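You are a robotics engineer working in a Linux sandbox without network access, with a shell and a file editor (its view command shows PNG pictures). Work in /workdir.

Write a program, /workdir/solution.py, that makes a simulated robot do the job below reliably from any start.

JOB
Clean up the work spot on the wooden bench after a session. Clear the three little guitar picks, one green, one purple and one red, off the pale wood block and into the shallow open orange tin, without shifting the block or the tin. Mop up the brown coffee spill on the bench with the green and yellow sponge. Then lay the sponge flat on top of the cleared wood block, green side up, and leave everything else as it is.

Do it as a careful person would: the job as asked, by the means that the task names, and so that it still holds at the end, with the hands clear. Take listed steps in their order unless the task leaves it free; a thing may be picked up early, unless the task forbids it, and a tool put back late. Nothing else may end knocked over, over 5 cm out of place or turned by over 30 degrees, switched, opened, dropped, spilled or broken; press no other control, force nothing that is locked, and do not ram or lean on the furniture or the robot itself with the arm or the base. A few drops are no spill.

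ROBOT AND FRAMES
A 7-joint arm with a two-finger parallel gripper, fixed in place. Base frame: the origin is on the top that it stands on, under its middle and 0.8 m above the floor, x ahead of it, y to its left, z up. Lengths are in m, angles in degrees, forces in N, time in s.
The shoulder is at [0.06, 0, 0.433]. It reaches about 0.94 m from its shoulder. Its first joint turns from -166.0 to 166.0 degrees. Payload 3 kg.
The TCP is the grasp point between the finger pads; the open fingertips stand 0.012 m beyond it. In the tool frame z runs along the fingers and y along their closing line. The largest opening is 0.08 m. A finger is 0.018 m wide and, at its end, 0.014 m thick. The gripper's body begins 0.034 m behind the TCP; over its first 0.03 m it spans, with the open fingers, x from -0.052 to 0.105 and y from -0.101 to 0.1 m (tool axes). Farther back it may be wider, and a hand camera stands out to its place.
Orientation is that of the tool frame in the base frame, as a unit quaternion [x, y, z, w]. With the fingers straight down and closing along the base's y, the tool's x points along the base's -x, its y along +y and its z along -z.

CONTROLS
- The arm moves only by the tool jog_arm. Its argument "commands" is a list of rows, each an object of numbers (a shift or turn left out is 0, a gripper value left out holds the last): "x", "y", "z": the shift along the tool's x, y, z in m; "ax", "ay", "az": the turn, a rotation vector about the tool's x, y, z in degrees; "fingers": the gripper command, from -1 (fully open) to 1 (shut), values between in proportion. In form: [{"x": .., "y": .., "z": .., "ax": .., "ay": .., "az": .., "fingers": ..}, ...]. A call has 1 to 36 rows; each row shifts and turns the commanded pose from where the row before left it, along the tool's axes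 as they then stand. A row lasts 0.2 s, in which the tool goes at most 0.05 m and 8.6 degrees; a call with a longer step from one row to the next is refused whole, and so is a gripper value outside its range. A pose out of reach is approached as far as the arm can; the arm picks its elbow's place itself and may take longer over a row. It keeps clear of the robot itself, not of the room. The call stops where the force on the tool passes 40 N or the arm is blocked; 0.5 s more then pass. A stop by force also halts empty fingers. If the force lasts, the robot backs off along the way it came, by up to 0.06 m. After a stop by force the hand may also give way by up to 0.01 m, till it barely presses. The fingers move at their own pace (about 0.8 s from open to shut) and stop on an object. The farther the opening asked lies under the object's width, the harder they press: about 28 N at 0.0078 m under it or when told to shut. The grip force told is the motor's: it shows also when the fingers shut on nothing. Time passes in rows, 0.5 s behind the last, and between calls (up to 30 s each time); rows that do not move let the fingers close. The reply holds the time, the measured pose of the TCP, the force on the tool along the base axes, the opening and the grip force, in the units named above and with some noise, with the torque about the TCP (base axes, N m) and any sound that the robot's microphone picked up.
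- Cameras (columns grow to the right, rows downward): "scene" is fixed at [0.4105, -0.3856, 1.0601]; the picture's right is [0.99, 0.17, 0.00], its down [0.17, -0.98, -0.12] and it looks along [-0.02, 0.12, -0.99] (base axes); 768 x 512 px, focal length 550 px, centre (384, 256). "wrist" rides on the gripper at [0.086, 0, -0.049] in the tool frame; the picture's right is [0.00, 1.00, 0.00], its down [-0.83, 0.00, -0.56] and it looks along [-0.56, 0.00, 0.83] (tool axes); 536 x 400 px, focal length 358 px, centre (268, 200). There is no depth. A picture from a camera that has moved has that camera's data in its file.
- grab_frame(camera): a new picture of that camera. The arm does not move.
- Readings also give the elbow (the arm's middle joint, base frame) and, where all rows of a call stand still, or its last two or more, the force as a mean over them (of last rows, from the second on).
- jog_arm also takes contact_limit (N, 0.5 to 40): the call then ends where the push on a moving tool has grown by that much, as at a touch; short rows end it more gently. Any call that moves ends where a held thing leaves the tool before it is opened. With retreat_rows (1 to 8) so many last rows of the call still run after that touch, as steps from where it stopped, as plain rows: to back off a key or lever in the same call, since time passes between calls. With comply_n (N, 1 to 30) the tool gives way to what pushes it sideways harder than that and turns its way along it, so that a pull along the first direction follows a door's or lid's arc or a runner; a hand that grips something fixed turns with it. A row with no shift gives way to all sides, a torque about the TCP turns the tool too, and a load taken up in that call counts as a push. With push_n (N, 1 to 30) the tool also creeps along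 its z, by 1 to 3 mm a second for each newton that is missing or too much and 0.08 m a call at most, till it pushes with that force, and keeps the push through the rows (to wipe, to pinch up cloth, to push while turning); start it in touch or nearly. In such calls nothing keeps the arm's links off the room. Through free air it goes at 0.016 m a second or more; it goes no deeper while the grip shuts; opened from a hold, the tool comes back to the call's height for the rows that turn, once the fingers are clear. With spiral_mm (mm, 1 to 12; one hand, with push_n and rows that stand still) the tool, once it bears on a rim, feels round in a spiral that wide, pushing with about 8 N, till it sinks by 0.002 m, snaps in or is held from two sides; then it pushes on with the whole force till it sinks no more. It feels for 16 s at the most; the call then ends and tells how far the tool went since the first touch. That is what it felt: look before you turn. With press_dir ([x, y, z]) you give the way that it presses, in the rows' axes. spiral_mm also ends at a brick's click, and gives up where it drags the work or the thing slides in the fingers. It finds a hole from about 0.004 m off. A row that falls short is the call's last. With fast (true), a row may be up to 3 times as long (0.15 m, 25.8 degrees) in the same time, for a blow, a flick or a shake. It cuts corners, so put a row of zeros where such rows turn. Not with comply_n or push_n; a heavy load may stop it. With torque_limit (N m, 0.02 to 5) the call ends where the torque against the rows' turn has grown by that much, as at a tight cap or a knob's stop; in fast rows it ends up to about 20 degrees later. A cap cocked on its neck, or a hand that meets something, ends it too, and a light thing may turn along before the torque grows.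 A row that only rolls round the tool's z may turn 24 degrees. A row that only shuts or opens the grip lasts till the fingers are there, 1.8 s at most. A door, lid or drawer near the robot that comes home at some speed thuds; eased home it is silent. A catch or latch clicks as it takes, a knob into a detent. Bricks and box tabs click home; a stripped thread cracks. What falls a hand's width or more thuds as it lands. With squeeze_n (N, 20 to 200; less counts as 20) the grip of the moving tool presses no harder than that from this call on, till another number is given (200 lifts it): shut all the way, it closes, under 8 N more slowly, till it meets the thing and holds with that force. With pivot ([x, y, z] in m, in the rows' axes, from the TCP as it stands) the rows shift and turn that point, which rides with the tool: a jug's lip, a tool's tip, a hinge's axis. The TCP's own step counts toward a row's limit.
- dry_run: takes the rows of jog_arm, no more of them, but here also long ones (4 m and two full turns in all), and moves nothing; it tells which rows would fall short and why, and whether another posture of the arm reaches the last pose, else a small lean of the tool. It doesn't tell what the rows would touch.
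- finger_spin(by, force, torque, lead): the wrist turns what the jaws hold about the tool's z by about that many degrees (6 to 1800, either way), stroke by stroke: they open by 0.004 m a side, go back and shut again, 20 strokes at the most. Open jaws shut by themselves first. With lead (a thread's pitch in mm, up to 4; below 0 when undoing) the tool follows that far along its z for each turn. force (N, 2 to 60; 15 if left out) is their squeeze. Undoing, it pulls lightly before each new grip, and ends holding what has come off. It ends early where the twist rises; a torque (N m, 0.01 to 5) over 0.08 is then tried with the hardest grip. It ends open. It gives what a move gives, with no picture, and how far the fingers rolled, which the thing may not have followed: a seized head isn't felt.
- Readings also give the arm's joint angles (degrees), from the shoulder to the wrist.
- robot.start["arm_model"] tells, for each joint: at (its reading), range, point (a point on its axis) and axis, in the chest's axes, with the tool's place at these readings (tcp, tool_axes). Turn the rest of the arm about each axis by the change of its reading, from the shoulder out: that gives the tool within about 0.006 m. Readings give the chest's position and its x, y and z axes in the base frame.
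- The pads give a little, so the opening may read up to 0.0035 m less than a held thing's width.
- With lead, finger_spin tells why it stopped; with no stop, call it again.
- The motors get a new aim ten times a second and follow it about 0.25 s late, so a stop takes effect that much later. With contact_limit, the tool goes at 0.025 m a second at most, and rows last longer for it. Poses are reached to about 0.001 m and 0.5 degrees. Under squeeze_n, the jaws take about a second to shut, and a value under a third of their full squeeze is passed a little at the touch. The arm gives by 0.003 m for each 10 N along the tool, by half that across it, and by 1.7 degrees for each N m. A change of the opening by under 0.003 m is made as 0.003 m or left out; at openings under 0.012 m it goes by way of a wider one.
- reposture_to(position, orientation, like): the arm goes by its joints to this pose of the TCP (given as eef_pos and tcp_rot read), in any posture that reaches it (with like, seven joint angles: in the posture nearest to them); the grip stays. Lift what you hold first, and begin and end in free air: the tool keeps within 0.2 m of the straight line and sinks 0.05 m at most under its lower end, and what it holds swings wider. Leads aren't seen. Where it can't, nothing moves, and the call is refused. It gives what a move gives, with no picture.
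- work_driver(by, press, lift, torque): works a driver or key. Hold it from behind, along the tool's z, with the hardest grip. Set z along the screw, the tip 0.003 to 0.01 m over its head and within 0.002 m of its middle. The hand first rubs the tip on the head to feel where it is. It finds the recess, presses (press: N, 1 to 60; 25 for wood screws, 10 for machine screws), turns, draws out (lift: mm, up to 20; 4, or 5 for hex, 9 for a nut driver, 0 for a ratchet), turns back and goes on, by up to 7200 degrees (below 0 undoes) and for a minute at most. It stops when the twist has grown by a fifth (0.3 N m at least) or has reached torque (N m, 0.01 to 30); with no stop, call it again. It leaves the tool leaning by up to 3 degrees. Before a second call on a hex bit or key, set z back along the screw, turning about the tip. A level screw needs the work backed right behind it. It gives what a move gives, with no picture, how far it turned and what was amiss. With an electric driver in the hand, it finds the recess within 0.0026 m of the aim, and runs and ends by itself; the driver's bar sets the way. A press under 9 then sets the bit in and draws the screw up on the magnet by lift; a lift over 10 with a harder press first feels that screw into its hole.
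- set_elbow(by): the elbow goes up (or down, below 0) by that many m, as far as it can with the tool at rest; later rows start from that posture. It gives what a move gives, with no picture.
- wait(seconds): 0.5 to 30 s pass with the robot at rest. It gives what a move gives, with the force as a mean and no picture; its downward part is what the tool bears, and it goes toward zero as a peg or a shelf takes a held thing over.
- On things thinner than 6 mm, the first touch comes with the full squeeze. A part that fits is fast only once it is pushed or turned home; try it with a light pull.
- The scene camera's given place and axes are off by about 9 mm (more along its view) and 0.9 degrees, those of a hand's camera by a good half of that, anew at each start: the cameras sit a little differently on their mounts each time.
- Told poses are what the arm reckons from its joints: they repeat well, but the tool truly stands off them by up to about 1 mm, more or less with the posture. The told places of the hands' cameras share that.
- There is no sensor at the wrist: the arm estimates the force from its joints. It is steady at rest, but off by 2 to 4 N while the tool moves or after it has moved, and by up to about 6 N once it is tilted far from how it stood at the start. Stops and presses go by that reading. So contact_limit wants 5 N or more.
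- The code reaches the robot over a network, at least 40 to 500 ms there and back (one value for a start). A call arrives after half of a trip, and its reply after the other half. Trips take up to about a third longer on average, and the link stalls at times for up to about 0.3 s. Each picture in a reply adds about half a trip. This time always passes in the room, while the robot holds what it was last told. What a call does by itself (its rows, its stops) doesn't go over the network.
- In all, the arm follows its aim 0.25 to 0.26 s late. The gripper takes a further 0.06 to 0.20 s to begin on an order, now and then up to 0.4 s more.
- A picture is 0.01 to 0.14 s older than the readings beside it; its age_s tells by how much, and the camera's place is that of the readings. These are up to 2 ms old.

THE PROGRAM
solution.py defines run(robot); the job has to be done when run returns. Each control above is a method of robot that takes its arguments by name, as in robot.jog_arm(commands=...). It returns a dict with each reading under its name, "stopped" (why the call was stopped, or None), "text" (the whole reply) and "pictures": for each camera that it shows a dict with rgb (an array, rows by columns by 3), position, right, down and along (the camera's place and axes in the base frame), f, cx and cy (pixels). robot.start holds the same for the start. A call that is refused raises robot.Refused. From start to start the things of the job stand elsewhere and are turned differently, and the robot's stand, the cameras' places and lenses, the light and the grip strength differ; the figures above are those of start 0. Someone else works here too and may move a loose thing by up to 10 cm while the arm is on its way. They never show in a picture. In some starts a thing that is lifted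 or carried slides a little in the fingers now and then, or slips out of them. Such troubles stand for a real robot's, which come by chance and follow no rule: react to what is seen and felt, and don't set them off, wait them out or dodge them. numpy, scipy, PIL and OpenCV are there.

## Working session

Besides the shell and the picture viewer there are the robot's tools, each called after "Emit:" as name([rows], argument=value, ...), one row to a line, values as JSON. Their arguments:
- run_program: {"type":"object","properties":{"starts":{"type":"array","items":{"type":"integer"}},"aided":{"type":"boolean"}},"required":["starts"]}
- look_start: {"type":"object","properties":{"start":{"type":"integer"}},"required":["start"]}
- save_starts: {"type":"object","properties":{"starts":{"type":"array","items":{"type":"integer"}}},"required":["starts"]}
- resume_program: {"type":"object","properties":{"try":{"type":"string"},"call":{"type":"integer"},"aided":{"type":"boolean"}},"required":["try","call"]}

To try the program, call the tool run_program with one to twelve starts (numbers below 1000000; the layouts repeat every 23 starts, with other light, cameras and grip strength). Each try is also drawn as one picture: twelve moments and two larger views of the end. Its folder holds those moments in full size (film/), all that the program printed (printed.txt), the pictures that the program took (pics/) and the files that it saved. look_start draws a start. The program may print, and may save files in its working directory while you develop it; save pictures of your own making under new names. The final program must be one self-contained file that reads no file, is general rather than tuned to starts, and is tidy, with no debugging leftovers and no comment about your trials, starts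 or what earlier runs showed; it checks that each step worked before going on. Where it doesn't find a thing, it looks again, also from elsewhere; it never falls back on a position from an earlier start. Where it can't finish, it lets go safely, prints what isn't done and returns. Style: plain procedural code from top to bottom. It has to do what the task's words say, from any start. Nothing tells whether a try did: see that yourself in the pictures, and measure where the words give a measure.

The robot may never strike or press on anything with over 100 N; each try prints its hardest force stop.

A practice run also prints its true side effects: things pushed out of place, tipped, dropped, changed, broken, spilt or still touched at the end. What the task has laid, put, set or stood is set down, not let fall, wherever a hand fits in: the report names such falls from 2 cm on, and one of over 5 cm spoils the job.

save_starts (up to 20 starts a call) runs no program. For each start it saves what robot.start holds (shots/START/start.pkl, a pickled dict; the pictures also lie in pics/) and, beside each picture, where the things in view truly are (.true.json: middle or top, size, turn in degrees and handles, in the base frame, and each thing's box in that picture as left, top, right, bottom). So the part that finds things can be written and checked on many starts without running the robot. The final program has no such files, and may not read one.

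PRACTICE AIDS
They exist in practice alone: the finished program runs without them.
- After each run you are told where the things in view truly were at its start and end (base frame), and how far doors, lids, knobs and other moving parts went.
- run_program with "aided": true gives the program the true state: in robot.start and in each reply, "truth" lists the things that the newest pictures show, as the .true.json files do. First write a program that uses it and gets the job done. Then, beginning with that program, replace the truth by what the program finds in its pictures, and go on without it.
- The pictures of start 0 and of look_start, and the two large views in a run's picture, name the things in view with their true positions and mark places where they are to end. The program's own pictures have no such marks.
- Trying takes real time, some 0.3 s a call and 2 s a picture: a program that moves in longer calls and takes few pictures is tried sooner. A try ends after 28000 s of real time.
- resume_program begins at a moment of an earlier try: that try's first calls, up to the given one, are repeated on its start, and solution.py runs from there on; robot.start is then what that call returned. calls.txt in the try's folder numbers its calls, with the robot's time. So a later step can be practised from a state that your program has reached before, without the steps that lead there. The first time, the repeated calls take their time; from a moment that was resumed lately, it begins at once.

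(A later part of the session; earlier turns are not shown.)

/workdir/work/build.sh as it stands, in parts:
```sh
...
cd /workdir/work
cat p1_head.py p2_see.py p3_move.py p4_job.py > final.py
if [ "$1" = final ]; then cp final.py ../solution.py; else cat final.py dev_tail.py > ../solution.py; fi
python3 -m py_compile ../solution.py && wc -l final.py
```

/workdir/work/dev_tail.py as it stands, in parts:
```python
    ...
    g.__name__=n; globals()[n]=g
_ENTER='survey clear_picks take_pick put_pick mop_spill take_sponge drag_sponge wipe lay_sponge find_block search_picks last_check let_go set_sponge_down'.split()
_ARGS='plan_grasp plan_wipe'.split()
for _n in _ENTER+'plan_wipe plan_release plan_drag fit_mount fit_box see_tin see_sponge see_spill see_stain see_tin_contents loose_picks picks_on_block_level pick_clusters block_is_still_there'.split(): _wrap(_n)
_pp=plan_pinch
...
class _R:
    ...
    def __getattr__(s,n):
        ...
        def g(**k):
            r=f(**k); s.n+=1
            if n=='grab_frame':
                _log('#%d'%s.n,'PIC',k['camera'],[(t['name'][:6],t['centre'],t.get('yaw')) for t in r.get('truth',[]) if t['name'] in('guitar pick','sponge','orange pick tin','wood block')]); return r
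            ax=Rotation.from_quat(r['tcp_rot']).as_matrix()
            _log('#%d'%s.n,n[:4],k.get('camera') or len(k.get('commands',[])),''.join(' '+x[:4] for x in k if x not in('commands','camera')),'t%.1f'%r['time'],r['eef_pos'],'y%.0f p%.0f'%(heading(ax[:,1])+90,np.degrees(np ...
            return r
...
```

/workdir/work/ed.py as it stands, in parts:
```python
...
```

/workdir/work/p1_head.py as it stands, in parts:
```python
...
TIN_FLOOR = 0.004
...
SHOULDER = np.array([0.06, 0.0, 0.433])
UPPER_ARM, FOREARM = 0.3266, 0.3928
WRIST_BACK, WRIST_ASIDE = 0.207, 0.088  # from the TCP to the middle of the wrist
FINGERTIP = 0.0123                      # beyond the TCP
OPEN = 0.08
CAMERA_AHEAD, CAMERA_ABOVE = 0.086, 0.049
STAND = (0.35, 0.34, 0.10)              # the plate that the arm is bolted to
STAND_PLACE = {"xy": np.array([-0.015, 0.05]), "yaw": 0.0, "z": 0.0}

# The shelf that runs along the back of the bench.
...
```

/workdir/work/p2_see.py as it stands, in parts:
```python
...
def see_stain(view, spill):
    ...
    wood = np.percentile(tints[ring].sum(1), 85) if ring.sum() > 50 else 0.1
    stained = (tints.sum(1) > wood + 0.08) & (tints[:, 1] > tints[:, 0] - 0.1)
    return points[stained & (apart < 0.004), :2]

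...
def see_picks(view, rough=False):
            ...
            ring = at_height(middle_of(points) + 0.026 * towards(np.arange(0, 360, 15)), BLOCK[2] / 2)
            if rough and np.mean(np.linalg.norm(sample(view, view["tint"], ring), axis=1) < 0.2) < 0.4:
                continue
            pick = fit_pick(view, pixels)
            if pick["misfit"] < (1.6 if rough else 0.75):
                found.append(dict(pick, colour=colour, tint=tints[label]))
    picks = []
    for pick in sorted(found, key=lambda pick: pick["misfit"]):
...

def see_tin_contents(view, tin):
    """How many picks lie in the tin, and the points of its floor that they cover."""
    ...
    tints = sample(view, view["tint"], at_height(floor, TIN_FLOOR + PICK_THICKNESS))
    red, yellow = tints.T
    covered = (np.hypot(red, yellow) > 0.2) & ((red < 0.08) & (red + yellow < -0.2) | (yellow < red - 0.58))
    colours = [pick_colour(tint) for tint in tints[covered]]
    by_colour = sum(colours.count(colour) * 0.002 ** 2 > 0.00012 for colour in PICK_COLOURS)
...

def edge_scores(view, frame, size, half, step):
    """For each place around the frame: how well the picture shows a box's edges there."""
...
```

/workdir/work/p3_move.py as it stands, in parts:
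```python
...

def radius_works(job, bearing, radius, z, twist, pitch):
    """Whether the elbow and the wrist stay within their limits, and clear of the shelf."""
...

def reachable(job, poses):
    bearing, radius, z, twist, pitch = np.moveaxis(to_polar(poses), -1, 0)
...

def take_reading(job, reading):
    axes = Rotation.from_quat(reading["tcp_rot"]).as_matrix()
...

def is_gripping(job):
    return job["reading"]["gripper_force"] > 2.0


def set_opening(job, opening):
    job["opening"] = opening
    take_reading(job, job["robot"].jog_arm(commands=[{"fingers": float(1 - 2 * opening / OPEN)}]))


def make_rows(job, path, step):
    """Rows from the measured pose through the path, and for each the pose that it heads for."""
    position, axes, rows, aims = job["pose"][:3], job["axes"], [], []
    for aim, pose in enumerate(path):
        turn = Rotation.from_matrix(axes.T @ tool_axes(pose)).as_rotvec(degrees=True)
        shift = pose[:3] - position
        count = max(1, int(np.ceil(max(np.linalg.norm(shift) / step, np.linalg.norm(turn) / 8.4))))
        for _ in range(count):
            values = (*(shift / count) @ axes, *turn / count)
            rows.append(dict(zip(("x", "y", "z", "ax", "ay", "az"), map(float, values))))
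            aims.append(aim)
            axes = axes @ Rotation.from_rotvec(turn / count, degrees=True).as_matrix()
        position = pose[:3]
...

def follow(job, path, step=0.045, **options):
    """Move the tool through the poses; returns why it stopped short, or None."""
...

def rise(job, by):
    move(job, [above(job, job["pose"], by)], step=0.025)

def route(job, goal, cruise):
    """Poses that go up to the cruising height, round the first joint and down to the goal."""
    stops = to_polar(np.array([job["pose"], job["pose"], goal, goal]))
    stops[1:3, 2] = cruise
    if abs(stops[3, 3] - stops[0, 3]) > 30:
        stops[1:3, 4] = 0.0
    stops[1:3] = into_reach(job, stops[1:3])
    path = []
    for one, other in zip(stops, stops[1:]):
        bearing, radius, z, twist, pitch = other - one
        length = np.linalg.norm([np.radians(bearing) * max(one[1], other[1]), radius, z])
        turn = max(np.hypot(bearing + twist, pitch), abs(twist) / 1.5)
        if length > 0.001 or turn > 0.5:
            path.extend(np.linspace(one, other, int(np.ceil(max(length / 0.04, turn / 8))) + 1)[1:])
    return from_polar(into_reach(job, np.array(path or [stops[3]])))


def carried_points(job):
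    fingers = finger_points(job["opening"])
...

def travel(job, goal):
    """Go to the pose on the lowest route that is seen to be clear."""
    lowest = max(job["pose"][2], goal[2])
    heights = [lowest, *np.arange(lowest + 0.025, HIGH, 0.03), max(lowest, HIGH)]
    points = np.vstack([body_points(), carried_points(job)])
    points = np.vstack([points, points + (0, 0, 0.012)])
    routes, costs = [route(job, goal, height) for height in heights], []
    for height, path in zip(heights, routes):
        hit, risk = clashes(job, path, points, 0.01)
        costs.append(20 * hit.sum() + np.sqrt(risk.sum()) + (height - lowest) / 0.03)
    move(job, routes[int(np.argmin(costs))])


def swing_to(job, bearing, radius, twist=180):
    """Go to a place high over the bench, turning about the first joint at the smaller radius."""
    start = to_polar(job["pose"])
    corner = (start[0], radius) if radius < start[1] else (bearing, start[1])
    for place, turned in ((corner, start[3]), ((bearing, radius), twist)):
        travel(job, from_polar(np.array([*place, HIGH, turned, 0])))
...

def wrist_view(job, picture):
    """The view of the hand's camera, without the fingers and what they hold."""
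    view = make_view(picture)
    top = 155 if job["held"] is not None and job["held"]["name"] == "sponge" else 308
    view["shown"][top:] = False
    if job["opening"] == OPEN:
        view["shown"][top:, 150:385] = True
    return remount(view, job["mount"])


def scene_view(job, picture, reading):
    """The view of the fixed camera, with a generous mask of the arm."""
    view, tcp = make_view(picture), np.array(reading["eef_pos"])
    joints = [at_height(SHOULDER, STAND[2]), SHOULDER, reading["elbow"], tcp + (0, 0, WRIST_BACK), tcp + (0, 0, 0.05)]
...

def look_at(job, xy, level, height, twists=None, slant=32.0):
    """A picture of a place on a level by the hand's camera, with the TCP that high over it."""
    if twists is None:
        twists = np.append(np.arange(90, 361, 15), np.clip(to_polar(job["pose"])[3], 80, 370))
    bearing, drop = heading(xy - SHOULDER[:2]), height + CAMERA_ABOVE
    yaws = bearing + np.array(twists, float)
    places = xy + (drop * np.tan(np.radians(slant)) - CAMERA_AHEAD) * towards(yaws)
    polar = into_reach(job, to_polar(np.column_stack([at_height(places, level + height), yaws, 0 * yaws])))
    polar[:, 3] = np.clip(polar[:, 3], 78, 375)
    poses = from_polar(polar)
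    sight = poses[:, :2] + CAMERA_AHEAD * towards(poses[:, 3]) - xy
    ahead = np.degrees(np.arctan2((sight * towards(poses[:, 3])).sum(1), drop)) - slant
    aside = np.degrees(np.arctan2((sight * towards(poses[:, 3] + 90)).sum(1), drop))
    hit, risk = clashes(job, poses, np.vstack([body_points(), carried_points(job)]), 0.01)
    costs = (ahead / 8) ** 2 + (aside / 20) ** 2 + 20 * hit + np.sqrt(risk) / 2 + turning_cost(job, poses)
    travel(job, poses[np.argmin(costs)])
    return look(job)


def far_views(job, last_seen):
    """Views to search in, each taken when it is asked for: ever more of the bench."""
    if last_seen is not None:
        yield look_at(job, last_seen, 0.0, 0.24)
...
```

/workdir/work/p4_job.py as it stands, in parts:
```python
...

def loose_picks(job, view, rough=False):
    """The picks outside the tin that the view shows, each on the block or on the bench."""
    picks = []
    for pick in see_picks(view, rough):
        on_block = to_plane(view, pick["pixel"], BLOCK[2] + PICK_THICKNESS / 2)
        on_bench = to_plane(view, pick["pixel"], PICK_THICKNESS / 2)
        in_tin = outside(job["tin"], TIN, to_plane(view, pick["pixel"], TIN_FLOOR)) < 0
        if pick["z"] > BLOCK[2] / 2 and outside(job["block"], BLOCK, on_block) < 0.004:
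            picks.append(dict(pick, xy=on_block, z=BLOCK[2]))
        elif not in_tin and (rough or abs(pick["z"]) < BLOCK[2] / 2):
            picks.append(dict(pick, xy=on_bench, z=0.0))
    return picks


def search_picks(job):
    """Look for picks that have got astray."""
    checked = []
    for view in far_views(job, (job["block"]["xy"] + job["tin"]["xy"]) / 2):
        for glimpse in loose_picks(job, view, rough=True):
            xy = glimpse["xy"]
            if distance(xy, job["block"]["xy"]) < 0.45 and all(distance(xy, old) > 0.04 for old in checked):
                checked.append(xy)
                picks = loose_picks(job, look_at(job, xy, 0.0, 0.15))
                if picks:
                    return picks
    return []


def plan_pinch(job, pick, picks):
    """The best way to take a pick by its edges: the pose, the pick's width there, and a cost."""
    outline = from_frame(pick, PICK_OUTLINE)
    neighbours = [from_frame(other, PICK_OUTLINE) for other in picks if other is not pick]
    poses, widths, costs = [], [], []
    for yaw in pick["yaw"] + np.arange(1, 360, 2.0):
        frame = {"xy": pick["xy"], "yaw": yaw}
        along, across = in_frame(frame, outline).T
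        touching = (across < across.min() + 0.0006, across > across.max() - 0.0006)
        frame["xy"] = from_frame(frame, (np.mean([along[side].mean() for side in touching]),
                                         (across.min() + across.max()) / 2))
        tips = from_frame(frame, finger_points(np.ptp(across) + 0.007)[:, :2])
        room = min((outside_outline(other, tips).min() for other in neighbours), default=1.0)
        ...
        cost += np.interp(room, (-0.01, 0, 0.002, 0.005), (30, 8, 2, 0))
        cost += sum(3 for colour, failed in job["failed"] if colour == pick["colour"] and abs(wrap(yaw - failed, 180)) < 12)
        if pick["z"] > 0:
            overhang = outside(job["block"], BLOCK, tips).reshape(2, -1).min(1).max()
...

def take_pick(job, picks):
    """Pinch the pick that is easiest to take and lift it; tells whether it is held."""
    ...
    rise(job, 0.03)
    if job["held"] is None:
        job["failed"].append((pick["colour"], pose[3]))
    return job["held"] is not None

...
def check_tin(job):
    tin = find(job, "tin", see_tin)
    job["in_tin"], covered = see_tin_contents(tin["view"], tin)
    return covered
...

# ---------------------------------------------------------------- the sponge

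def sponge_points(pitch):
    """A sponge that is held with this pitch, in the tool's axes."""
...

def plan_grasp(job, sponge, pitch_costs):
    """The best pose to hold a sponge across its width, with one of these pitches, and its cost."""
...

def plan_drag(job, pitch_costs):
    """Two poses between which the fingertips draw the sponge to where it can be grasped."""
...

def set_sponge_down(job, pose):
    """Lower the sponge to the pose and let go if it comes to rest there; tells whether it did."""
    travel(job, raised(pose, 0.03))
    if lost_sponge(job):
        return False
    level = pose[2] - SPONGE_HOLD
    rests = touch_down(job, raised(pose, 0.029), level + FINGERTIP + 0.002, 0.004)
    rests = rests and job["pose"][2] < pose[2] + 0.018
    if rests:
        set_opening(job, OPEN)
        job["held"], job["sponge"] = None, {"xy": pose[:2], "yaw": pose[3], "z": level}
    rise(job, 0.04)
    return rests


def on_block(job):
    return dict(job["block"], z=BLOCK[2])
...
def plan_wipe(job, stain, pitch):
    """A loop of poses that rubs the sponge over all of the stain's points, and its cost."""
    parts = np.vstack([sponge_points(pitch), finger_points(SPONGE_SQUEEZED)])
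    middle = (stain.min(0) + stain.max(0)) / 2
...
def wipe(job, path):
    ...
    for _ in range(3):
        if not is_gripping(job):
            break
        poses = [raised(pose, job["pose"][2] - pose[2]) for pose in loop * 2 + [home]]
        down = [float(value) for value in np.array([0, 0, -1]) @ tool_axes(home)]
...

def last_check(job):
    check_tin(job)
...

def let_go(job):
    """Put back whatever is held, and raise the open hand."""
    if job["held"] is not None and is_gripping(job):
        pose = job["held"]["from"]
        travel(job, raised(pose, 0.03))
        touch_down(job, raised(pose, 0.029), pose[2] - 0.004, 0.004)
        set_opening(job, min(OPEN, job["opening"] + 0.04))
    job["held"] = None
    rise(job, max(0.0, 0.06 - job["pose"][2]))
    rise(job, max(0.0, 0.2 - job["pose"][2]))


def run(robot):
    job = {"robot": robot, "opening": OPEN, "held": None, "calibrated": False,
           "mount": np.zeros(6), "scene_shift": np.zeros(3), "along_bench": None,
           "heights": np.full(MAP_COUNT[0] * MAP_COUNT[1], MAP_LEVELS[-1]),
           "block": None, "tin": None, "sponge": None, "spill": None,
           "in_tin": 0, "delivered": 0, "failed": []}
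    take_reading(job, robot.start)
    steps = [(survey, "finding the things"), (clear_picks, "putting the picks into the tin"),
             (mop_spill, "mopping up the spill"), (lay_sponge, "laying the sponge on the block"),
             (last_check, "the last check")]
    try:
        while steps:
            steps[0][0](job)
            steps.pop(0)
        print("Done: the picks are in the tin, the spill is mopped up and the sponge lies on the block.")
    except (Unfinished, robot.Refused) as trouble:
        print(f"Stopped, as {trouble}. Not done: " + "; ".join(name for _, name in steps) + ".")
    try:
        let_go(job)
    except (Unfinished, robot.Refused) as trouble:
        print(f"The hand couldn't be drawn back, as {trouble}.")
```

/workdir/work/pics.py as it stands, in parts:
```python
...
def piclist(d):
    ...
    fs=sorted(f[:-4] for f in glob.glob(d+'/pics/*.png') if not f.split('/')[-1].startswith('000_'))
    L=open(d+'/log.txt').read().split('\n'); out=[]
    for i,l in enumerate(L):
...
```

```bash
cd /workdir/work && mkdir -p old && cp p*.py old/ && cat > e1.py <<'E'
from ed import sub,between
f='p3_move.py'
between(f,'def radius_works(','def reachable(','''def corner_angle(side, other_side, opposite):
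    cosine = (side ** 2 + other_side ** 2 - opposite ** 2) / (2 * side * other_side)
    return np.degrees(np.arccos(np.clip(cosine, -1, 1)))


def arm_shape(radius, z, twist, pitch):
    """With the elbow upright: the wrist's radius and span from the shoulder, and joints 2, 4, 6."""
    tilt, level = np.sin(np.radians(pitch)), np.cos(np.radians(pitch))
    out, aside = tilt * np.cos(np.radians(twist)), tilt * np.sin(np.radians(twist))
    offset = WRIST_ASIDE / np.sqrt(1 - out ** 2)
    back = WRIST_BACK - offset * out
    wrist_out = np.hypot(radius - offset - back * out, back * aside)
    wrist_up = z + back * level - SHOULDER[2]
    span = np.hypot(wrist_out, wrist_up)
    at_shoulder = corner_angle(UPPER_ARM, span, FOREARM)
    second = np.degrees(np.arctan2(wrist_out, wrist_up)) - at_shoulder - UPPER_ARM_KINK
    fourth = at_shoulder + corner_angle(FOREARM, span, UPPER_ARM) + UPPER_ARM_KINK + FOREARM_KINK
    sixth = 180 - second - fourth - np.degrees(np.arctan2(out, level))
    return wrist_out, span, second, fourth, sixth


def radius_works(job, bearing, radius, z, twist, pitch):
    """Whether the arm's joints stay within their limits, and the arm clear of the shelf."""
    wrist_out, span, second, _, sixth = arm_shape(radius, z, twist, pitch)
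    works = (span > 0.23) & (span < 0.712) & (second < 97) & (sixth > -31) & (radius > 0.16)
    if job["along_bench"] is None:
        return works
    # The last joint's housing stands over the hand, and the forearm ends to the left of the wrist.
    housing = radius - WRIST_BACK * np.sin(np.radians(pitch)) * np.cos(np.radians(twist))
    along, across = np.moveaxis(towards(bearing - job["along_bench"]), -1, 0)
    sideways = np.maximum(np.abs(housing * across), np.abs(wrist_out * across + 0.09 * along))
    return works & ((sideways + 0.06 < SHELF_DISTANCE) | (z + WRIST_BACK + 0.1 < SHELF_HEIGHT))


''')
between(f,'def take_reading(','def set_opening(','''def is_gripping(job):
    return job["reading"]["gripper_force"] > 2.0


def take_reading(job, reading):
    """Note the tool's pose, and the place at which the fingers lose what they hold."""
    axes = Rotation.from_quat(reading["tcp_rot"]).as_matrix()
    pitch = np.degrees(np.arcsin(axes[2, 0]))
    job["reading"], job["axes"] = reading, axes
    job["pose"] = np.array([*reading["eef_pos"], heading(axes[:, 1]) + 90, pitch])
    if job["held"] is not None and not is_gripping(job):
        job["held"], job["left_at"] = None, job["pose"][:2].copy()
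    return reading


def is_at(job, pose, higher):
    """Whether the tool is at the pose, or no more than that much over it."""
    return distance(job["pose"], pose) < 0.005 and job["pose"][2] < pose[2] + higher


''')
between(f,'def follow(','def rise(','''def follow(job, path, step=0.045, **touch):
    """Move the tool through the poses; returns why it stopped short, or None."""
    for _ in range(12):
        rows, aims = make_rows(job, path, step)
        for first in range(0, len(rows), 36):
            reading = job["robot"].jog_arm(commands=rows[first:first + 36], **touch)
            stopped = take_reading(job, reading)["stopped"]
            if stopped:
                break
        # A call also stops where a held thing is lost, or just shifts in the fingers.
        if not stopped or SLIP not in stopped or touch and not is_gripping(job):
            break
        row = re.search(r"row (\\d+)", stopped)
        path = path[aims[min(first + int(row.group(1)) if row else first, len(aims) - 1)]:]
    return stopped


def move(job, path, step=0.045):
    """Move through free air."""
    if len(path) and follow(job, path, step):
        raise Unfinished("the arm was stopped on its way")


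def hop(job, pose):
    """Go by the joints to a pose near by, and so keep the elbow upright and the wrist unwound."""
    bearing, radius, z, twist, pitch = to_polar(pose)
    _, _, second, fourth, sixth = arm_shape(radius, z, twist, pitch)
    posture = np.array([bearing, second, 0, fourth, 0, sixth, 180 - twist])
    orientation = Rotation.from_matrix(tool_axes(pose)).as_quat()
    for _ in range(8):
        try:
            reading = job["robot"].reposture_to(
                position=pose[:3].tolist(), orientation=orientation.tolist(), like=posture.tolist())
        except job["robot"].Refused:
            return move(job, [pose])
        stopped = take_reading(job, reading)["stopped"]
        if not stopped:
            return
        if SLIP not in stopped:
            break
    raise Unfinished("the arm was stopped on its way")


def touch_down(job, pose, lowest, step):
    """Lower the tool from the pose till it touches; tells whether it did."""
    bottom = raised(pose, lowest - pose[2])
    stopped = follow(job, [pose, bottom], step, contact_limit=5)
    return bool(stopped) and SLIP not in stopped


''')
between(f,'def route(','def carried_points(','''def route(job, goal, cruise):
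    """Three legs of poses: up to the cruising height, round the first joint, down to the goal."""
    stops = to_polar(np.array([job["pose"], job["pose"], goal, goal]))
    stops[1:3, 2] = cruise
    if abs(stops[3, 3] - stops[0, 3]) > 30:
        stops[1:3, 4] = 0.0
    stops[1:3] = into_reach(job, stops[1:3])
    legs = []
    for one, other in zip(stops, stops[1:]):
        bearing, radius, z, twist, pitch = other - one
        length = np.linalg.norm([np.radians(bearing) * max(one[1], other[1]), radius, z])
        turn = max(np.hypot(bearing + twist, pitch), abs(twist) / 1.5)
        count = int(np.ceil(max(length / 0.04, turn / 8) - 0.03))
        legs.append(from_polar(into_reach(job, np.linspace(one, other, count + 1)[1:])))
    return legs


''')
between(f,'def travel(','def swing_to(','''def travel(job, goal):
    """Go to the pose on the lowest route that is seen to be clear."""
    lowest = max(job["pose"][2], goal[2])
    heights = [lowest, *np.arange(lowest + 0.025, HIGH, 0.03), max(lowest, HIGH)]
    points = np.vstack([body_points(), carried_points(job)])
    points = np.vstack([points, points + (0, 0, 0.012)])
    routes, costs = [route(job, goal, height) for height in heights], []
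    for height, legs in zip(heights, routes):
        hit, risk = clashes(job, np.vstack([*legs, goal]), points, 0.01)
        costs.append(50 * hit.sum() + risk.sum() + (height - lowest) / 0.05)
    up, across, down = routes[int(np.argmin(costs))]
    move(job, up)
    for pose in across[::-4][::-1]:
        hop(job, pose)
    move(job, down)


''')
between(f,'def wrist_view(','def scene_view(','''def wrist_view(job, picture):
    """The view of the hand's camera, without the fingers and what they hold."""
    view, top = remount(make_view(picture), job["mount"]), FINGER_ROW
    if job["held"] is not None:
        held = place_points(job["pose"][None], job["held"]["points"] + (0.008, 0, 0))
        top = int(np.clip(to_pixels(view, held)[..., 1].min(), 80, top))
    view["shown"][top:] = False
    if job["opening"] == OPEN:
        view["shown"][top:, FINGER_GAP] = True
    return view


''')
between(f,'def look_at(','def far_views(','''def look_at(job, xy, level, height, twists=None, slant=32.0):
    """A picture of a place by the hand's camera, from that high over its level if there is room."""
    if twists is None:
        twists = np.append(np.arange(90, 361, 15), np.clip(to_polar(job["pose"])[3], 80, 370))
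    heights = np.arange(height, max(height, HIGH - level) + 0.02, 0.04)
    twists, heights = grid(twists, heights if job["calibrated"] else [height]).T
    yaws, drops = heading(xy - SHOULDER[:2]) + twists, heights + CAMERA_ABOVE
    places = xy + (drops * np.tan(np.radians(slant)) - CAMERA_AHEAD)[:, None] * towards(yaws)
    polar = into_reach(job, to_polar(np.column_stack([places, level + heights, yaws, 0 * yaws])))
    polar[:, 3] = np.clip(polar[:, 3], 78, 375)
    poses = from_polar(polar)
    sight = poses[:, :2] + CAMERA_AHEAD * towards(poses[:, 3]) - xy
    ahead, aside = (np.degrees(np.arctan2((sight * towards(poses[:, 3] + turn)).sum(1), drops))
                    for turn in (0, 90))
    hit, risk = clashes(job, poses, np.vstack([body_points(), carried_points(job)]), 0.01)
    costs = np.minimum(((ahead - slant) / 8) ** 2 + (aside / 20) ** 2, 25) + turning_cost(job, poses)
    costs += 50 * hit + 2 * risk * job["calibrated"] + (heights - height) / 0.02
    travel(job, poses[np.argmin(costs)])
    return look(job)


''')
f='p1_head.py'
sub(f,'UPPER_ARM, FOREARM = 0.3266, 0.3928\n','UPPER_ARM, FOREARM = 0.3266, 0.3928\nUPPER_ARM_KINK, FOREARM_KINK = 14.63, 12.13     # by which they slant, as the elbow is set off\n')
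sub(f,'CAMERA_AHEAD, CAMERA_ABOVE = 0.086, 0.049\n','CAMERA_AHEAD, CAMERA_ABOVE = 0.086, 0.049\nFINGER_ROW, FINGER_GAP = 308, slice(150, 385)   # where the fingers show to the hand\'s camera\nSLIP = "held thing left"\n')

f='p2_see.py'
between(f,'def see_tin_contents(','def edge_scores(','')
sub(f,'''    stained = (tints.sum(1) > wood + 0.08) & (tints[:, 1] > tints[:, 0] - 0.1)
''','''    red, yellow = tints.T
    stained = (red + yellow > wood + 0.08) & (yellow > red - 0.1) & (red > 0)
''')
sub(f,'''            if rough and np.mean(np.linalg.norm(sample(view, view["tint"], ring), axis=1) < 0.2) < 0.4:
                continue
            pick = fit_pick(view, pixels)
            if pick["misfit"] < (1.6 if rough else 0.75):
                found.append(dict(pick, colour=colour, tint=tints[label]))
''','''            on_wood = np.mean(np.linalg.norm(sample(view, view["tint"], ring), axis=1) < 0.2) > 0.4
            if rough and not on_wood:
                continue
            pick = fit_pick(view, pixels)
            if pick["misfit"] < (1.6 if rough else 0.75):
                found.append(dict(pick, colour=colour, on_wood=on_wood))
''')

f='p4_job.py'
between(f,'def loose_picks(','def plan_pinch(','''def loose_picks(job, view, rough=False):
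    """The picks outside the tin that the view shows, each on the block or on the bench."""
    picks = []
    for pick in see_picks(view, rough):
        on_block = to_plane(view, pick["pixel"], BLOCK[2] + PICK_THICKNESS / 2)
        on_bench = to_plane(view, pick["pixel"], PICK_THICKNESS / 2)
        if pick["z"] > BLOCK[2] / 2 and outside(job["block"], BLOCK, on_block) < 0.004:
            picks.append(dict(pick, xy=on_block, z=BLOCK[2]))
        elif pick["on_wood"] and not is_in_tin(job, view, pick):
            if rough or abs(pick["z"]) < BLOCK[2] / 2:
                picks.append(dict(pick, xy=on_bench, z=0.0))
    return picks


def is_in_tin(job, view, pick):
    return outside(job["tin"], TIN, to_plane(view, pick["pixel"], TIN_FLOOR)) < 0


def tin_shows_all_picks(job):
    """Count the picks in the tin, from several sides since they may glare or cover each other."""
    find(job, "tin", see_tin)
    for twist in (100, 190, 280):
        view = look_at(job, job["tin"]["xy"], 0.0, 0.12, twists=[twist])
        if sum(is_in_tin(job, view, pick) for pick in see_picks(view)) >= len(PICK_COLOURS):
            return True
    return False


def search_picks(job):
    """Look for picks that have got astray: near the block and the tin first, then farther off."""
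    block, tin = job["block"]["xy"], job["tin"]["xy"]
    spots = (block, tin) if job["left_at"] is None else (job["left_at"], block, tin)
    near_views = (look_at(job, spot, 0.0, 0.2, twists=[twist])
                  for twist in (180, 275, 95, 360) for spot in spots)
    checked = []
    for view in itertools.chain(near_views, far_views(job, None)):
        for glimpse in loose_picks(job, view, rough=True):
            xy = glimpse["xy"]
            tries = sum(distance(xy, old) < 0.03 for old in checked)
            if glimpse["misfit"] < 1.2 and distance(xy, block) < 0.45 and tries < 2:
                checked.append(xy)
                picks = loose_picks(job, look_at(job, xy, glimpse["z"], 0.13))
                if picks:
                    return picks
    return []


''')
sub(f,'''    neighbours = [from_frame(other, PICK_OUTLINE) for other in picks if other is not pick]
''','''    neighbours = [from_frame(other, PICK_OUTLINE) for other in picks
                  if distance(other["xy"], pick["xy"]) > 0.006]
    failed = [yaw for xy, yaw in job["failed"] if distance(xy, pick["xy"]) < 0.012]
''')
sub(f,'''        cost += sum(3 for colour, failed in job["failed"] if colour == pick["colour"] and abs(wrap(yaw - failed, 180)) < 12)
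''','''        cost += sum(1.5 * (abs(wrap(yaw - old, period)) < 12)
                    for old in failed for period in (180, 360))
''')
between(f,'def take_pick(','# ---------------------------------------------------------------- the sponge\n','''def hover_over_pick(job, picks):
    """Bring the hand over the pick that is easiest to take; gives it as seen from there, or None."""
    pick = min(picks, key=lambda pick: plan_pinch(job, pick, picks)[2])
    for looks in range(5):
        pose, width, cost = plan_pinch(job, pick, picks)
        if np.isinf(cost):
            raise Unfinished("the fingers can't get at a pick")
        hover = above(job, pose, 0.05)
        turn = abs(wrap(hover[3] - job["pose"][3]))
        if looks and distance(hover, job["pose"]) < 0.008 and turn < 10:
            return dict(pick, pinch=pose, width=width)
        travel(job, hover)
        picks = loose_picks(job, look(job))
        if not picks:
            break
        seen = min(picks, key=lambda other: distance(other["xy"], pick["xy"]))
        misread = (distance(seen["xy"], pick["xy"]) < 0.005 and seen["misfit"] > pick["misfit"]
                   and abs(wrap(seen["yaw"] - pick["yaw"])) > 12)
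        pick = pick if misread else seen
    job["failed"].append((pick["xy"], pose[3]))
    return None


def take_pick(job, pick):
    """Pinch the pick by its edges, with the fingertips on what it lies on, and lift it."""
    pose, width = pick["pinch"], pick["width"]
    set_opening(job, width + 0.007)
    move(job, [raised(pose, 0.007)], step=0.015)
    touched = touch_down(job, raised(pose, 0.006), pose[2] - 0.005, 0.001)
    if touched and job["pose"][2] > pose[2] + 0.0008:
        touched = touch_down(job, raised(pose, job["pose"][2] - pose[2]), pose[2] - 0.005, 0.001)
    if touched and is_at(job, pose, 0.003):
        # A hard squeeze would make the pick jump out, so the fingers stop just under its width.
        set_opening(job, width - 0.0034)
        if job["reading"]["gripper_force"] < 5 and width > 0.026:
            set_opening(job, 0.021)
    if is_gripping(job):
        outline = at_height(from_frame(pick, PICK_OUTLINE), pick["z"])
        job["held"] = {"points": (outline - pose[:3]) @ tool_axes(pose), "from": pose}
    else:
        set_opening(job, width + 0.007)
    rise(job, 0.03)
    if job["held"] is None:
        job["failed"].append((pick["xy"], pose[3]))


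def plan_release(job):
    """Where to let go of the held pick: low in the tin, and beside the others if it can be."""
    tin = job["tin"]
    options = grid(np.linspace(-0.028, 0.028, 9), np.linspace(-0.021, 0.021, 7),
                   (0.002, 0.009, 0.017), np.arange(0, 360, 15), (0, -12, 15, 25, 35))
    poses = np.column_stack([from_frame(tin, options[:, :2]), 0 * options[:, 2],
                             tin["yaw"] + options[:, 3], options[:, 4]])
    parts = np.vstack([finger_points(job["opening"] + 0.011), job["held"]["points"]])
    placed = place_points(poses, parts)
    poses[:, 2] = TIN_FLOOR + options[:, 2] - placed[..., 2].min(1)
    room = -outside(tin, TIN, placed).max(1) - TIN_WALL
    costs = np.abs(poses[:, 4]) / 12 + options[:, 2] / 0.005
    costs += np.interp(room, (0.002, 0.007), (2, 0)) + turning_cost(job, poses)
    costs += np.interp(distance(poses, tin["xy"]), (0, 0.025), (0.5, 0))
    for spot in job["delivered"]:
        costs += np.interp(distance(poses, tin["xy"] + spot), (0.005, 0.03), (2.5, 0))
    fitting = np.flatnonzero(room > 0.002)
    for index in np.array_split(fitting[np.argsort(costs[fitting])], 8):
        totals = costs[index] + rate_poses(job, poses[index], parts, ("tin",), lift=0.025)
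        if np.isfinite(totals).any():
            return poses[index[np.argmin(totals)]]
    raise Unfinished("the hand can't get into the tin")


def put_pick(job):
    """Set the held pick down in the tin, and see that the tin has stayed under it."""
    for _ in range(4):
        if job["held"] is None:
            return
        tin = find(job, "tin", see_tin)
        if job["held"] is None:
            return
        pose = plan_release(job)
        travel(job, raised(pose, 0.06))
        seen = see_tin(look(job))
        if seen is not None and distance(seen["xy"], tin["xy"]) > 0.012:
            job["tin"] = seen
            continue
        move(job, [raised(pose, 0.025)])
        touch_down(job, raised(pose, 0.024), pose[2], 0.005)
        released = job["held"] is not None and is_at(job, pose, 0.006)
        if released:
            set_opening(job, job["opening"] + 0.011)
        rise(job, 0.025)
        rise(job, 0.035)
        if released:
            set_opening(job, OPEN)
            tin = find(job, "tin", see_tin)
            if outside(tin, TIN, pose) < 0 and not lies_beside_tin(job):
                job["delivered"].append(pose[:2] - tin["xy"])
            return
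    raise Unfinished("the pick can't be set down in the tin")


def lies_beside_tin(job):
    return any(pick["z"] == 0 and outside(job["tin"], TIN, pick["xy"]) < 0.03
               for pick in loose_picks(job, job["tin"]["view"]))


def clear_picks(job):
    find(job, "tin", see_tin)
    for _ in range(16):
        picks = loose_picks(job, look_at(job, job["block"]["xy"], BLOCK[2], 0.12))
        if not picks:
            job["picks_done"] = len(job["delivered"]) >= len(PICK_COLOURS) or tin_shows_all_picks(job)
            picks = [] if job["picks_done"] else search_picks(job)
        if not picks:
            return
        pick = hover_over_pick(job, picks)
        if pick is not None:
            take_pick(job, pick)
            put_pick(job)
        if job["opening"] < OPEN:
            set_opening(job, OPEN)
    raise Unfinished("a pick won't stay in the fingers")


''')
between(f,'def sponge_points(','def plan_grasp(','''def sponge_points(sponge, pose):
    """The sponge in the axes of a tool that holds it at this pose."""
    points = box_points(*((-side / 2, side / 2) for side in SPONGE[:2]), (0, SPONGE[2]), spacing=0.015)
    points = np.column_stack([from_frame(sponge, points[:, :2]), sponge["z"] + points[:, 2]])
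    return (points - pose[:3]) @ tool_axes(pose)


def held_sponge_points(pitch):
    """The same for a sponge that is held at its middle, with this pitch."""
    sponge = {"xy": np.zeros(2), "yaw": 0.0, "z": 0.0}
    return sponge_points(sponge, np.array([0, 0, SPONGE_HOLD, 0, pitch], float))


''')
between(f,'def plan_drag(','def set_sponge_down(','''def plan_shift(job, pitch_costs):
    """Two poses between which the sponge, held by an end, is carried to where it can be grasped."""
    sponge = job["sponge"]
    offset, skew, turn, pitch, hold = grid(np.linspace(-0.036, 0.036, 13), (0, -10, 10, -20, 20),
                                           (0, 180), (0, -15, 15, 25, 35, 45), (0.024, 0.029)).T
    starts = np.column_stack([sponge["xy"] + offset[:, None] * towards(sponge["yaw"] + turn),
                              sponge["z"] + hold, sponge["yaw"] + turn + skew, pitch])
    costs = np.abs(offset) / 0.02 + np.abs(skew) / 8 + np.abs(pitch) / 25 + hold / 0.01
    costs += turning_cost(job, starts) + rate_poses(job, starts, finger_points(OPEN), ("sponge",))
    # Both pads have to bear on the sponge, and the gripper's body has to stay off it.
    costs[np.abs(offset) + SPONGE[1] / 2 * np.tan(np.radians(np.abs(skew))) > 0.041] = np.inf
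    starts = starts[np.argsort(costs)[:np.isfinite(costs).sum()]]
    starts = np.array([start for start in starts if sponge_points(sponge, start)[:, 2].min() > -0.033])
    # The way towards any of these places stays on the bench.
    aims = [job[name]["xy"] for name in ("block", "tin", "spill")]
    aims += [(one + other) / 2 for one, other in itertools.combinations(aims, 2)]
    for start in starts[:6]:
        parts = np.vstack([sponge_points(sponge, start), finger_points(OPEN)])
        ends, costs = [], []
        for aim, length in itertools.product(aims, (0.03, 0.05, 0.07, 0.09, 0.12)):
            shift = towards(heading(aim - sponge["xy"])) * length
            way = np.linspace(start, start + (*shift, 0, 0, 0), 7)[1:]
            grasps = [plan_grasp(job, dict(sponge, xy=sponge["xy"] + shift * part), pitch_costs)[1]
                      for part in (1 - 0.015 / length, 1)]
            ends.append(way[-1])
            costs.append(min(max(grasps), 12) + length / 0.05
                         + rate_poses(job, way, parts, ("sponge",)).max())
        if np.isfinite(min(costs)):
            return start, ends[int(np.argmin(costs))]
    raise Unfinished("the hand can't get at the sponge")


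def grasp_sponge(job, pose):
    """Close the fingers on the sponge, if a look from above shows it still in its place."""
    sponge = job["sponge"]
    travel(job, raised(pose, 0.07))
    seen = see_sponge(look(job))
    if (seen is None or distance(seen["xy"], sponge["xy"]) > 0.007
            or abs(wrap(seen["yaw"] - sponge["yaw"], 180)) > 7):
        job["sponge"] = seen or sponge
        return
    move(job, [raised(pose, 0.035)], step=0.02)
    touch_down(job, raised(pose, 0.034), pose[2], 0.005)
    if is_at(job, pose, 0.004):
        set_opening(job, SPONGE_SQUEEZED)
    if is_gripping(job):
        job["held"], job["sponge"] = {"points": sponge_points(sponge, pose), "from": pose}, None
    else:
        set_opening(job, OPEN)
        rise(job, 0.04)


def shift_sponge(job, pitch_costs):
    start, end = plan_shift(job, pitch_costs)
    sponge = job["sponge"]
    grasp_sponge(job, start)
    if job["held"] is not None:
        move(job, [raised(start, 0.008), raised(end, 0.008), end], step=0.008)
        set_opening(job, OPEN)
        job["sponge"] = dict(sponge, xy=sponge["xy"] + end[:2] - start[:2])
        rise(job, 0.05)


def take_sponge(job, pitch_costs):
    """Grasp the sponge and lift it, first shifting it if the hand can't get at its middle."""
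    for _ in range(8):
        pose, cost = plan_grasp(job, find(job, "sponge", see_sponge), pitch_costs)
        if np.isinf(cost):
            shift_sponge(job, pitch_costs)
            continue
        grasp_sponge(job, pose)
        if job["held"] is not None:
            rise(job, 0.035)
            if not lost_sponge(job):
                return
    raise Unfinished("the sponge can't be grasped")


def lost_sponge(job):
    """Whether the sponge has slipped out; then it is to be looked for where it did."""
    if job["held"] is None and job["sponge"] is None:
        job["sponge"] = {"xy": job["left_at"], "yaw": job["pose"][3], "z": 0.0}
        rise(job, 0.05)
        set_opening(job, OPEN)
    return job["held"] is None


''')
between(f,'def set_sponge_down(','def on_block(','''def set_sponge_down(job, pose):
    """Lower the sponge to the pose and let go if it comes to rest there; tells whether it did."""
    travel(job, raised(pose, 0.03))
    if lost_sponge(job):
        return False
    level = pose[2] - SPONGE_HOLD
    touched = touch_down(job, raised(pose, 0.029), level + FINGERTIP + 0.002, 0.004)
    rests = touched and is_at(job, pose, 0.018)
    if rests:
        set_opening(job, OPEN)
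        job["sponge"] = {"xy": pose[:2], "yaw": pose[3], "z": level}
    rise(job, 0.04)
    return rests


''')
sub(f,'parts = np.vstack([sponge_points(pitch), finger_points(SPONGE_SQUEEZED)])','parts = np.vstack([held_sponge_points(pitch), finger_points(SPONGE_SQUEEZED)])')
sub(f,'''        if not is_gripping(job):
            break
        poses''','''        if job["held"] is None:
            break
        poses''')
between(f,'def last_check(','def run(','''def let_go(job):
    """Put back whatever is held, and raise the hand."""
    if job["held"] is not None:
        pose = job["held"]["from"]
        travel(job, raised(pose, 0.03))
        if touch_down(job, raised(pose, 0.029), pose[2] - 0.004, 0.004) or is_at(job, pose, 0.004):
            set_opening(job, min(OPEN, job["opening"] + 0.04))
    for height in (0.06, 0.2):
        if job["pose"][2] < height:
            rise(job, height - job["pose"][2])


''')
s=open(f).read(); s=s[:s.index('def run(')]+'''def run(robot):
    job = {"robot": robot, "opening": OPEN, "held": None, "left_at": None,
           "calibrated": False, "mount": np.zeros(6), "scene_shift": np.zeros(3),
           "heights": np.full(MAP_COUNT[0] * MAP_COUNT[1], MAP_LEVELS[-1]), "along_bench": None,
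           "block": None, "tin": None, "sponge": None, "spill": None,
           "delivered": [], "failed": [], "picks_done": False}
    take_reading(job, robot.start)
    undone = ["putting all picks into the tin", "mopping up the spill", "laying the sponge on the block"]
    try:
        survey(job)
        clear_picks(job)
        if job["picks_done"]:
            undone.remove("putting all picks into the tin")
        mop_spill(job)
        undone.remove("mopping up the spill")
        lay_sponge(job)
        undone.remove("laying the sponge on the block")
    except (Unfinished, robot.Refused) as trouble:
        print(f"Stopped, as {trouble}.")
    try:
        let_go(job)
    except (Unfinished, robot.Refused) as trouble:
        print(f"The hand couldn't be drawn back, as {trouble}.")
    print("Not done, or not seen to be: " + "; ".join(undone) + "." if undone else "All done.")
'''
open(f,'w').write(s)
f='dev_tail.py'
sub(f,"take_sponge drag_sponge wipe lay_sponge find_block search_picks last_check let_go","take_sponge shift_sponge grasp_sponge hover_over_pick tin_shows_all_picks wipe lay_sponge find_block search_picks let_go")
sub(f,"plan_release plan_drag","plan_release plan_shift")
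sub(f," see_tin_contents","")
sub(f,"            r=f(**k); s.n+=1\n","            try: r=f(**k)\n            except s.Refused as e: _log('REFUSED',n,str(e)[:200]); raise\n            s.n+=1\n")
sub(f,"if x not in('commands','camera')),'t%.1f'","if x not in('commands','camera','position','orientation','like')),'t%.1f'")
E
python3 e1.py && ./build.sh
cat > t_plan2.py <<'E'
from t_plan import *
for s in map(int,sys.argv[1:]) if sys.argv[1:] else range(23):
    job,picks=fake(s); job['delivered']=[]; job['left_at']=None; t0=time.time(); job['pose']=from_polar(np.array([0,.4,.2,200,0.]))
    o='%2d '%s+' '.join('%.1f'%plan_pinch(job,p,picks)[2] for p in picks)
    if job['tin']:
      for sh in (.003,-.003):
        job['held']={'points':at_height(PICK_OUTLINE@turn2(67).T+(sh,0),FINGERTIP)}; job['opening']=.021
        try: o+=' | rel '+P(plan_release(job))
        except Unfinished as e: o+=' | '+str(e)
        job['held']=None
    t1=time.time()
    spill=job['spill']; stain=box_points(*zip(spill["outline"].min(0), spill["outline"].max(0)), spacing=0.004); stain = stain[outside_outline(spill["outline"], stain) < 0.002]
    W={p:plan_wipe(job,stain,p) for p in SPONGE_PITCHES}
    o+=' | wipe '+' '.join('%.1f'%w[1] for w in W.values())+' lay '+''.join('y' if np.isfinite(plan_grasp(job,on_block(job),{p:0})[1]) else 'n' for p in SPONGE_PITCHES)
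    c={p:w[1]+abs(p)/12 for p,w in W.items()}; c={p:x for p,x in c.items() if x<min(c.values())+3}
    g=plan_grasp(job,job['sponge'],c); t2=time.time()
    if np.isfinite(g[1]): o+=' | grasp '+P(g[0])+' %.1f'%g[1]
    elif job['tin']:
        try: d=plan_shift(job,c); o+=' | SHIFT '+P(d[0])+' off %.3f skew %.0f'%(distance(d[0],job['sponge']['xy']),wrap(d[0][3]-job['sponge']['yaw'],180))+' -> '+P(d[1])
        except Unfinished as e: o+=' | '+str(e)+' r%.3f'%distance(job['sponge']['xy'],SHOULDER)
    print(o,'%.0f+%.0f+%.0fs'%(t1-t0,t2-t1,time.time()-t2),flush=True)
E
nproc; python3 t_plan2.py 22 0 2 7 15 10 18 5 3 19 17 12
```

```text
1459 final.py
2
22 2.5 2.9 1.2 | rel r0.568 z0.018 tw225 p0 | rel r0.548 z0.018 tw227 p0 | wipe 0.0 0.1 0.1 0.0 lay yyyy | SHIFT r0.838 z0.024 tw343 p35 off 0.030 skew 20 -> r0.768 z0.024 tw344 p35 1+4+1s
 0 0.3 0.4 0.4 | rel r0.315 z0.018 tw176 p0 | rel r0.308 z0.018 tw176 p0 | wipe 0.0 0.0 0.0 0.1 lay yyyy | the hand can't get at the sponge r0.799 1+3+0s
 2 2.3 2.4 0.7 | rel r0.542 z0.018 tw189 p0 | rel r0.514 z0.018 tw189 p0 | wipe 0.2 0.3 0.3 0.2 lay yyyy | SHIFT r0.798 z0.024 tw222 p-15 off 0.030 skew 0 -> r0.732 z0.024 tw220 p-15 1+3+1s
 7 0.4 0.4 0.4 | rel r0.658 z0.018 tw195 p0 | rel r0.611 z0.018 tw197 p0 | wipe 0.2 0.2 0.5 0.4 lay yyyy | SHIFT r0.807 z0.029 tw201 p-15 off 0.024 skew 0 -> r0.718 z0.029 tw200 p-15 1+4+2s
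15 0.7 2.4 0.6 | rel r0.392 z0.018 tw140 p0 | rel r0.371 z0.018 tw138 p0 | wipe 0.3 0.6 0.3 0.3 lay yyyy | grasp r0.804 z0.024 tw307 p25 2.9 1+4+0s
10 0.6 0.8 2.1 | rel r0.451 z0.018 tw223 p0 | rel r0.451 z0.018 tw223 p0 | wipe 0.0 0.0 0.0 0.0 lay yyyn | the hand can't get at the sponge r0.255 1+4+0s
18 0.6 2.4 0.4 | rel r0.283 z0.022 tw362 p-12 | rel r0.283 z0.021 tw362 p-12 | wipe inf 37.6 7.0 0.4 lay yyyy | grasp r0.551 z0.024 tw201 p-12 3.4 1+1+0s
 5 7.5 7.6 2.5 | rel r0.232 z0.022 tw312 p-12 | rel r0.232 z0.021 tw312 p-12 | wipe 0.4 1.7 1.1 0.2 lay yyyy | grasp r0.526 z0.024 tw280 p0 0.8 1+4+0s
 3 0.3 2.4 0.3 | rel r0.301 z0.018 tw352 p0 | rel r0.301 z0.018 tw352 p0 | wipe 0.0 0.0 0.0 0.1 lay yyyy | grasp r0.672 z0.024 tw235 p0 4.5 1+3+0s
19 0.4 2.4 2.8 | rel r0.250 z0.018 tw282 p0 | rel r0.250 z0.018 tw282 p0 | wipe 3.6 0.0 0.0 0.2 lay yyyy | grasp r0.652 z0.024 tw258 p15 3.0 1+2+0s
17 1.6 5.0 6.2 | rel r0.584 z0.018 tw231 p0 | rel r0.584 z0.018 tw231 p0 | wipe 8.1 8.4 8.5 8.4 lay yyyn | grasp r0.223 z0.024 tw170 p15 25.8 1+3+0s
12 1.7 0.9 0.6 | rel r0.563 z0.018 tw225 p0 | rel r0.563 z0.018 tw225 p0 | wipe 0.0 0.0 0.0 0.1 lay yyyy | grasp r0.224 z0.024 tw365 p-12 1.9 1+3+0s
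```

```bash
cd /workdir/work && cat > t_d.py <<'E'
from t_plan import *
for s in (0,10):
    job,picks=fake(s); sponge=job['sponge']; job['pose']=from_polar(np.array([0,.4,.2,200,0.]))
    print(s,sponge,heading(sponge['xy']-SHOULDER[:2]),corners(sponge,SPONGE).round(3).tolist(),job['block'])
    offset, skew, turn, pitch, hold = grid(np.linspace(-0.036, 0.036, 13), (0, -10, 10, -20, 20),(0, 180), (0, -15, 15, 25, 35, 45), (0.024, 0.029)).T
    starts = np.column_stack([sponge["xy"] + offset[:, None] * towards(sponge["yaw"] + turn), sponge["z"] + hold, sponge["yaw"] + turn + skew, pitch])
    ok=np.abs(offset) + SPONGE[1] / 2 * np.tan(np.radians(np.abs(skew))) <= 0.041
    pol=to_polar(starts); sp=arm_shape(*pol.T[1:])
    print('reach',(reachable(job,starts)&ok).sum(),'lift',(reachable(job,starts)&reachable(job,raised(starts,.035))&ok).sum(),'rate',(np.isfinite(rate_poses(job, starts, finger_points(OPEN), ("sponge",)))&ok).sum())
    if s==0:
      for i in np.argsort(np.where(ok,sp[1],9))[:6]: print(pol[i].round(3),offset[i],skew[i],sp[1][i])
    else:
      pl=place_points(starts,body_points()); d=np.where(pl[...,2]<.105,outside(STAND_PLACE,STAND,pl),1).min(1)
      for i in np.argsort(np.where(ok&reachable(job,starts),-d,9))[:6]: print(pol[i].round(3),offset[i],skew[i],d[i])
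E
python3 t_d.py
```

```text
0 {'xy': array([ 0.66 , -0.528]), 'yaw': np.float64(-143.13010235415598), 'z': 0.0} -41.34777721969367 [[0.678, -0.477], [0.606, -0.531], [0.642, -0.579], [0.714, -0.525]] {'xy': array([ 0.465, -0.242]), 'yaw': -45.0, 'z': 0.0}
reach 0 lift 0 rate 0
[-4.3468e+01  7.9400e-01  2.9000e-02  6.0338e+01  3.5000e+01] -0.03 -20.0 0.7047912817200671
[-4.3042e+01  7.9500e-01  2.9000e-02  5.9912e+01  3.5000e+01] -0.024 -20.0 0.7051609802309527
[-4.2617e+01  7.9600e-01  2.9000e-02  5.9486e+01  3.5000e+01] -0.018 -20.0 0.7055767223380994
[-4.3468e+01  7.9400e-01  2.9000e-02  6.0338e+01  4.5000e+01] -0.03 -20.0 0.705963019290249
[-4.2192e+01  7.9700e-01  2.9000e-02  5.9062e+01  3.5000e+01] -0.012 -20.0 0.7060384068743775
[-4.3042e+01  7.9500e-01  2.9000e-02  5.9912e+01  4.5000e+01] -0.024 -20.0 0.7061997610696812
10 {'xy': array([0.222, 0.197]), 'yaw': np.float64(135.90938044919918), 'z': 0.0} 50.56834183926721 [[0.275, 0.187], [0.211, 0.25], [0.169, 0.207], [0.233, 0.144]] {'xy': array([0.341, 0.084]), 'yaw': -135.0, 'z': 0.0}
reach 200 lift 200 rate 0
[4.38180e+01 2.54000e-01 2.40000e-02 2.92091e+02 0.00000e+00] 0.029999999999999992 20.0 -0.00514992778824408
[4.38180e+01 2.54000e-01 2.90000e-02 2.92091e+02 0.00000e+00] 0.029999999999999992 20.0 -0.00514992778824408
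[4.5169e+01 2.5400e-01 2.4000e-02 2.9074e+02 0.0000e+00] 0.023999999999999994 20.0 -0.009459369124979078
[4.5169e+01 2.5400e-01 2.9000e-02 2.9074e+02 0.0000e+00] 0.023999999999999994 20.0 -0.009459369124979078
[4.38180e+01 2.54000e-01 2.90000e-02 1.02091e+02 0.00000e+00] -0.03 10.0 -0.01057889689711733
[4.38180e+01 2.54000e-01 2.40000e-02 1.02091e+02 0.00000e+00] -0.03 10.0 -0.01057889689711733
```

View /workdir/shots/10/pics/000_scene.png

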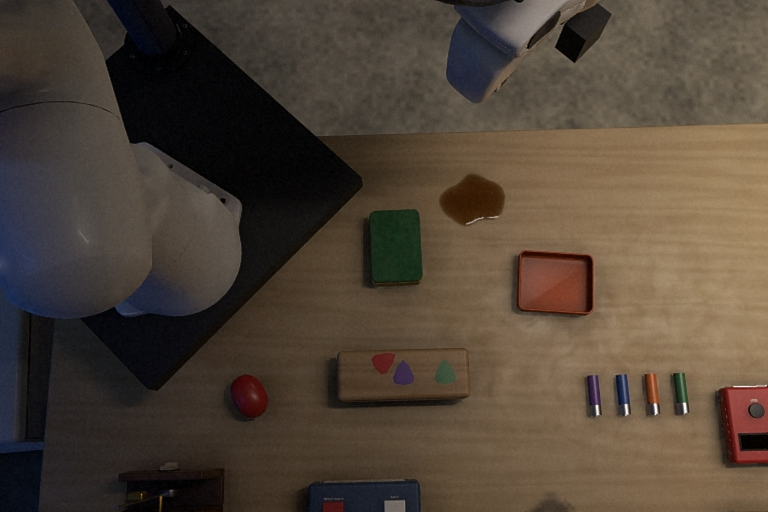

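```bash
cd /workdir/work && cat > t_hand.py <<'E'
from t_plan import *
from pics import piclist
import json,glob,re
from PIL import Image
# scene pictures with the hand low in view
out=[]
for d in sorted(glob.glob('../runs/01[12]_*')):
    L=open(d+'/log.txt').read().split('\n')
    for n,cam,stem,_,line in piclist(d):
        if cam!='scene': continue
        prev=[l for l in L[:L.index(line)] if re.match(r'#\d+ jog',l)][-1]
        m=re.search(r't[\d.]+ \[([^\]]*)\] y(-?\d+) p(-?\d+)',prev); pose=np.array([*map(float,m.group(1).split(',')),float(m.group(2)),float(m.group(3))])
        j=json.load(open(stem+'.json')) if glob.glob(stem+'.json') else json.load(open(d+'/pics/000_scene.json'))
        out.append((stem,pose,j))
print(len(out)); print(out[0][2])
E
python3 t_hand.py; ls ../runs/012_start10/film ../runs/012_start10/pics | head -40
```

```text
18
{'position': [0.6013, -0.0085, 0.9168], 'right': [0.3154, 0.949, 0.0], 'down': [0.922, -0.3065, -0.2367], 'along': [-0.2246, 0.0747, -0.9716], 'f': 703.4, 'cx': 384.0, 'cy': 256.0, 'age_s': 0.101}
../runs/012_start10/film:
00_0s.png
01_18s.png
02_36s.png
03_47s.png
04_63s.png
05_83s.png
06_101s.png
07_123s.png
08_148s.png
09_166s.png
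10_186s.png
11_213s.png

../runs/012_start10/pics:
000_scene.json
000_scene.png
000_wrist.json
000_wrist.png
005_wrist.json
005_wrist.png
008_wrist.json
008_wrist.png
011_wrist.json
011_wrist.png
014_wrist.json
014_wrist.png
015_scene.json
015_scene.png
017_wrist.json
017_wrist.png
020_wrist.json
020_wrist.png
022_wrist.json
022_wrist.png
032_wrist.json
032_wrist.png
043_wrist.json
043_wrist.png
045_wrist.json
```

```bash
cd /workdir/work && cat >> t_hand.py <<'E'
tiles=[]
for stem,pose,j in out:
    im=cv2.imread(stem+'.png'); v={'eye':np.array(j['position']),'axes':np.array([j['right'],j['down'],j['along']]),'f':j['f'],'centre':np.array([j['cx'],j['cy']])}
    im=np.uint8(255*(im/255.)**.6); S=3; im=cv2.resize(im,None,fx=S,fy=S,interpolation=cv2.INTER_CUBIC)
    for (x0,x1,y0,y1,z),col in (((-.052,.045,-.101,.101,-.036),(0,0,255)),((-.032,.032,-.101,.101,-.036),(0,255,0))):
        p=to_pixels(v,place_points(pose[None],np.array([(x0,y0,z),(x1,y0,z),(x1,y1,z),(x0,y1,z)]))[0])*S
        cv2.polylines(im,[np.int32(p)],True,col,1)
    c=np.int32(p.mean(0)); im=cv2.copyMakeBorder(im,400,400,400,400,0); t=im[c[1]+100:c[1]+700,c[0]+100:c[0]+700]
    if t.shape[:2]==(600,600): tiles.append(cv2.resize(t,(400,400),interpolation=cv2.INTER_AREA))
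tiles=tiles[:12]
while len(tiles)%4: tiles.append(tiles[0]*0)
cv2.imwrite('o.png',np.vstack([np.hstack(tiles[i:i+4]) for i in range(0,len(tiles),4)]))
E
python3 t_hand.py >/dev/null
```

```text
(no output)
```

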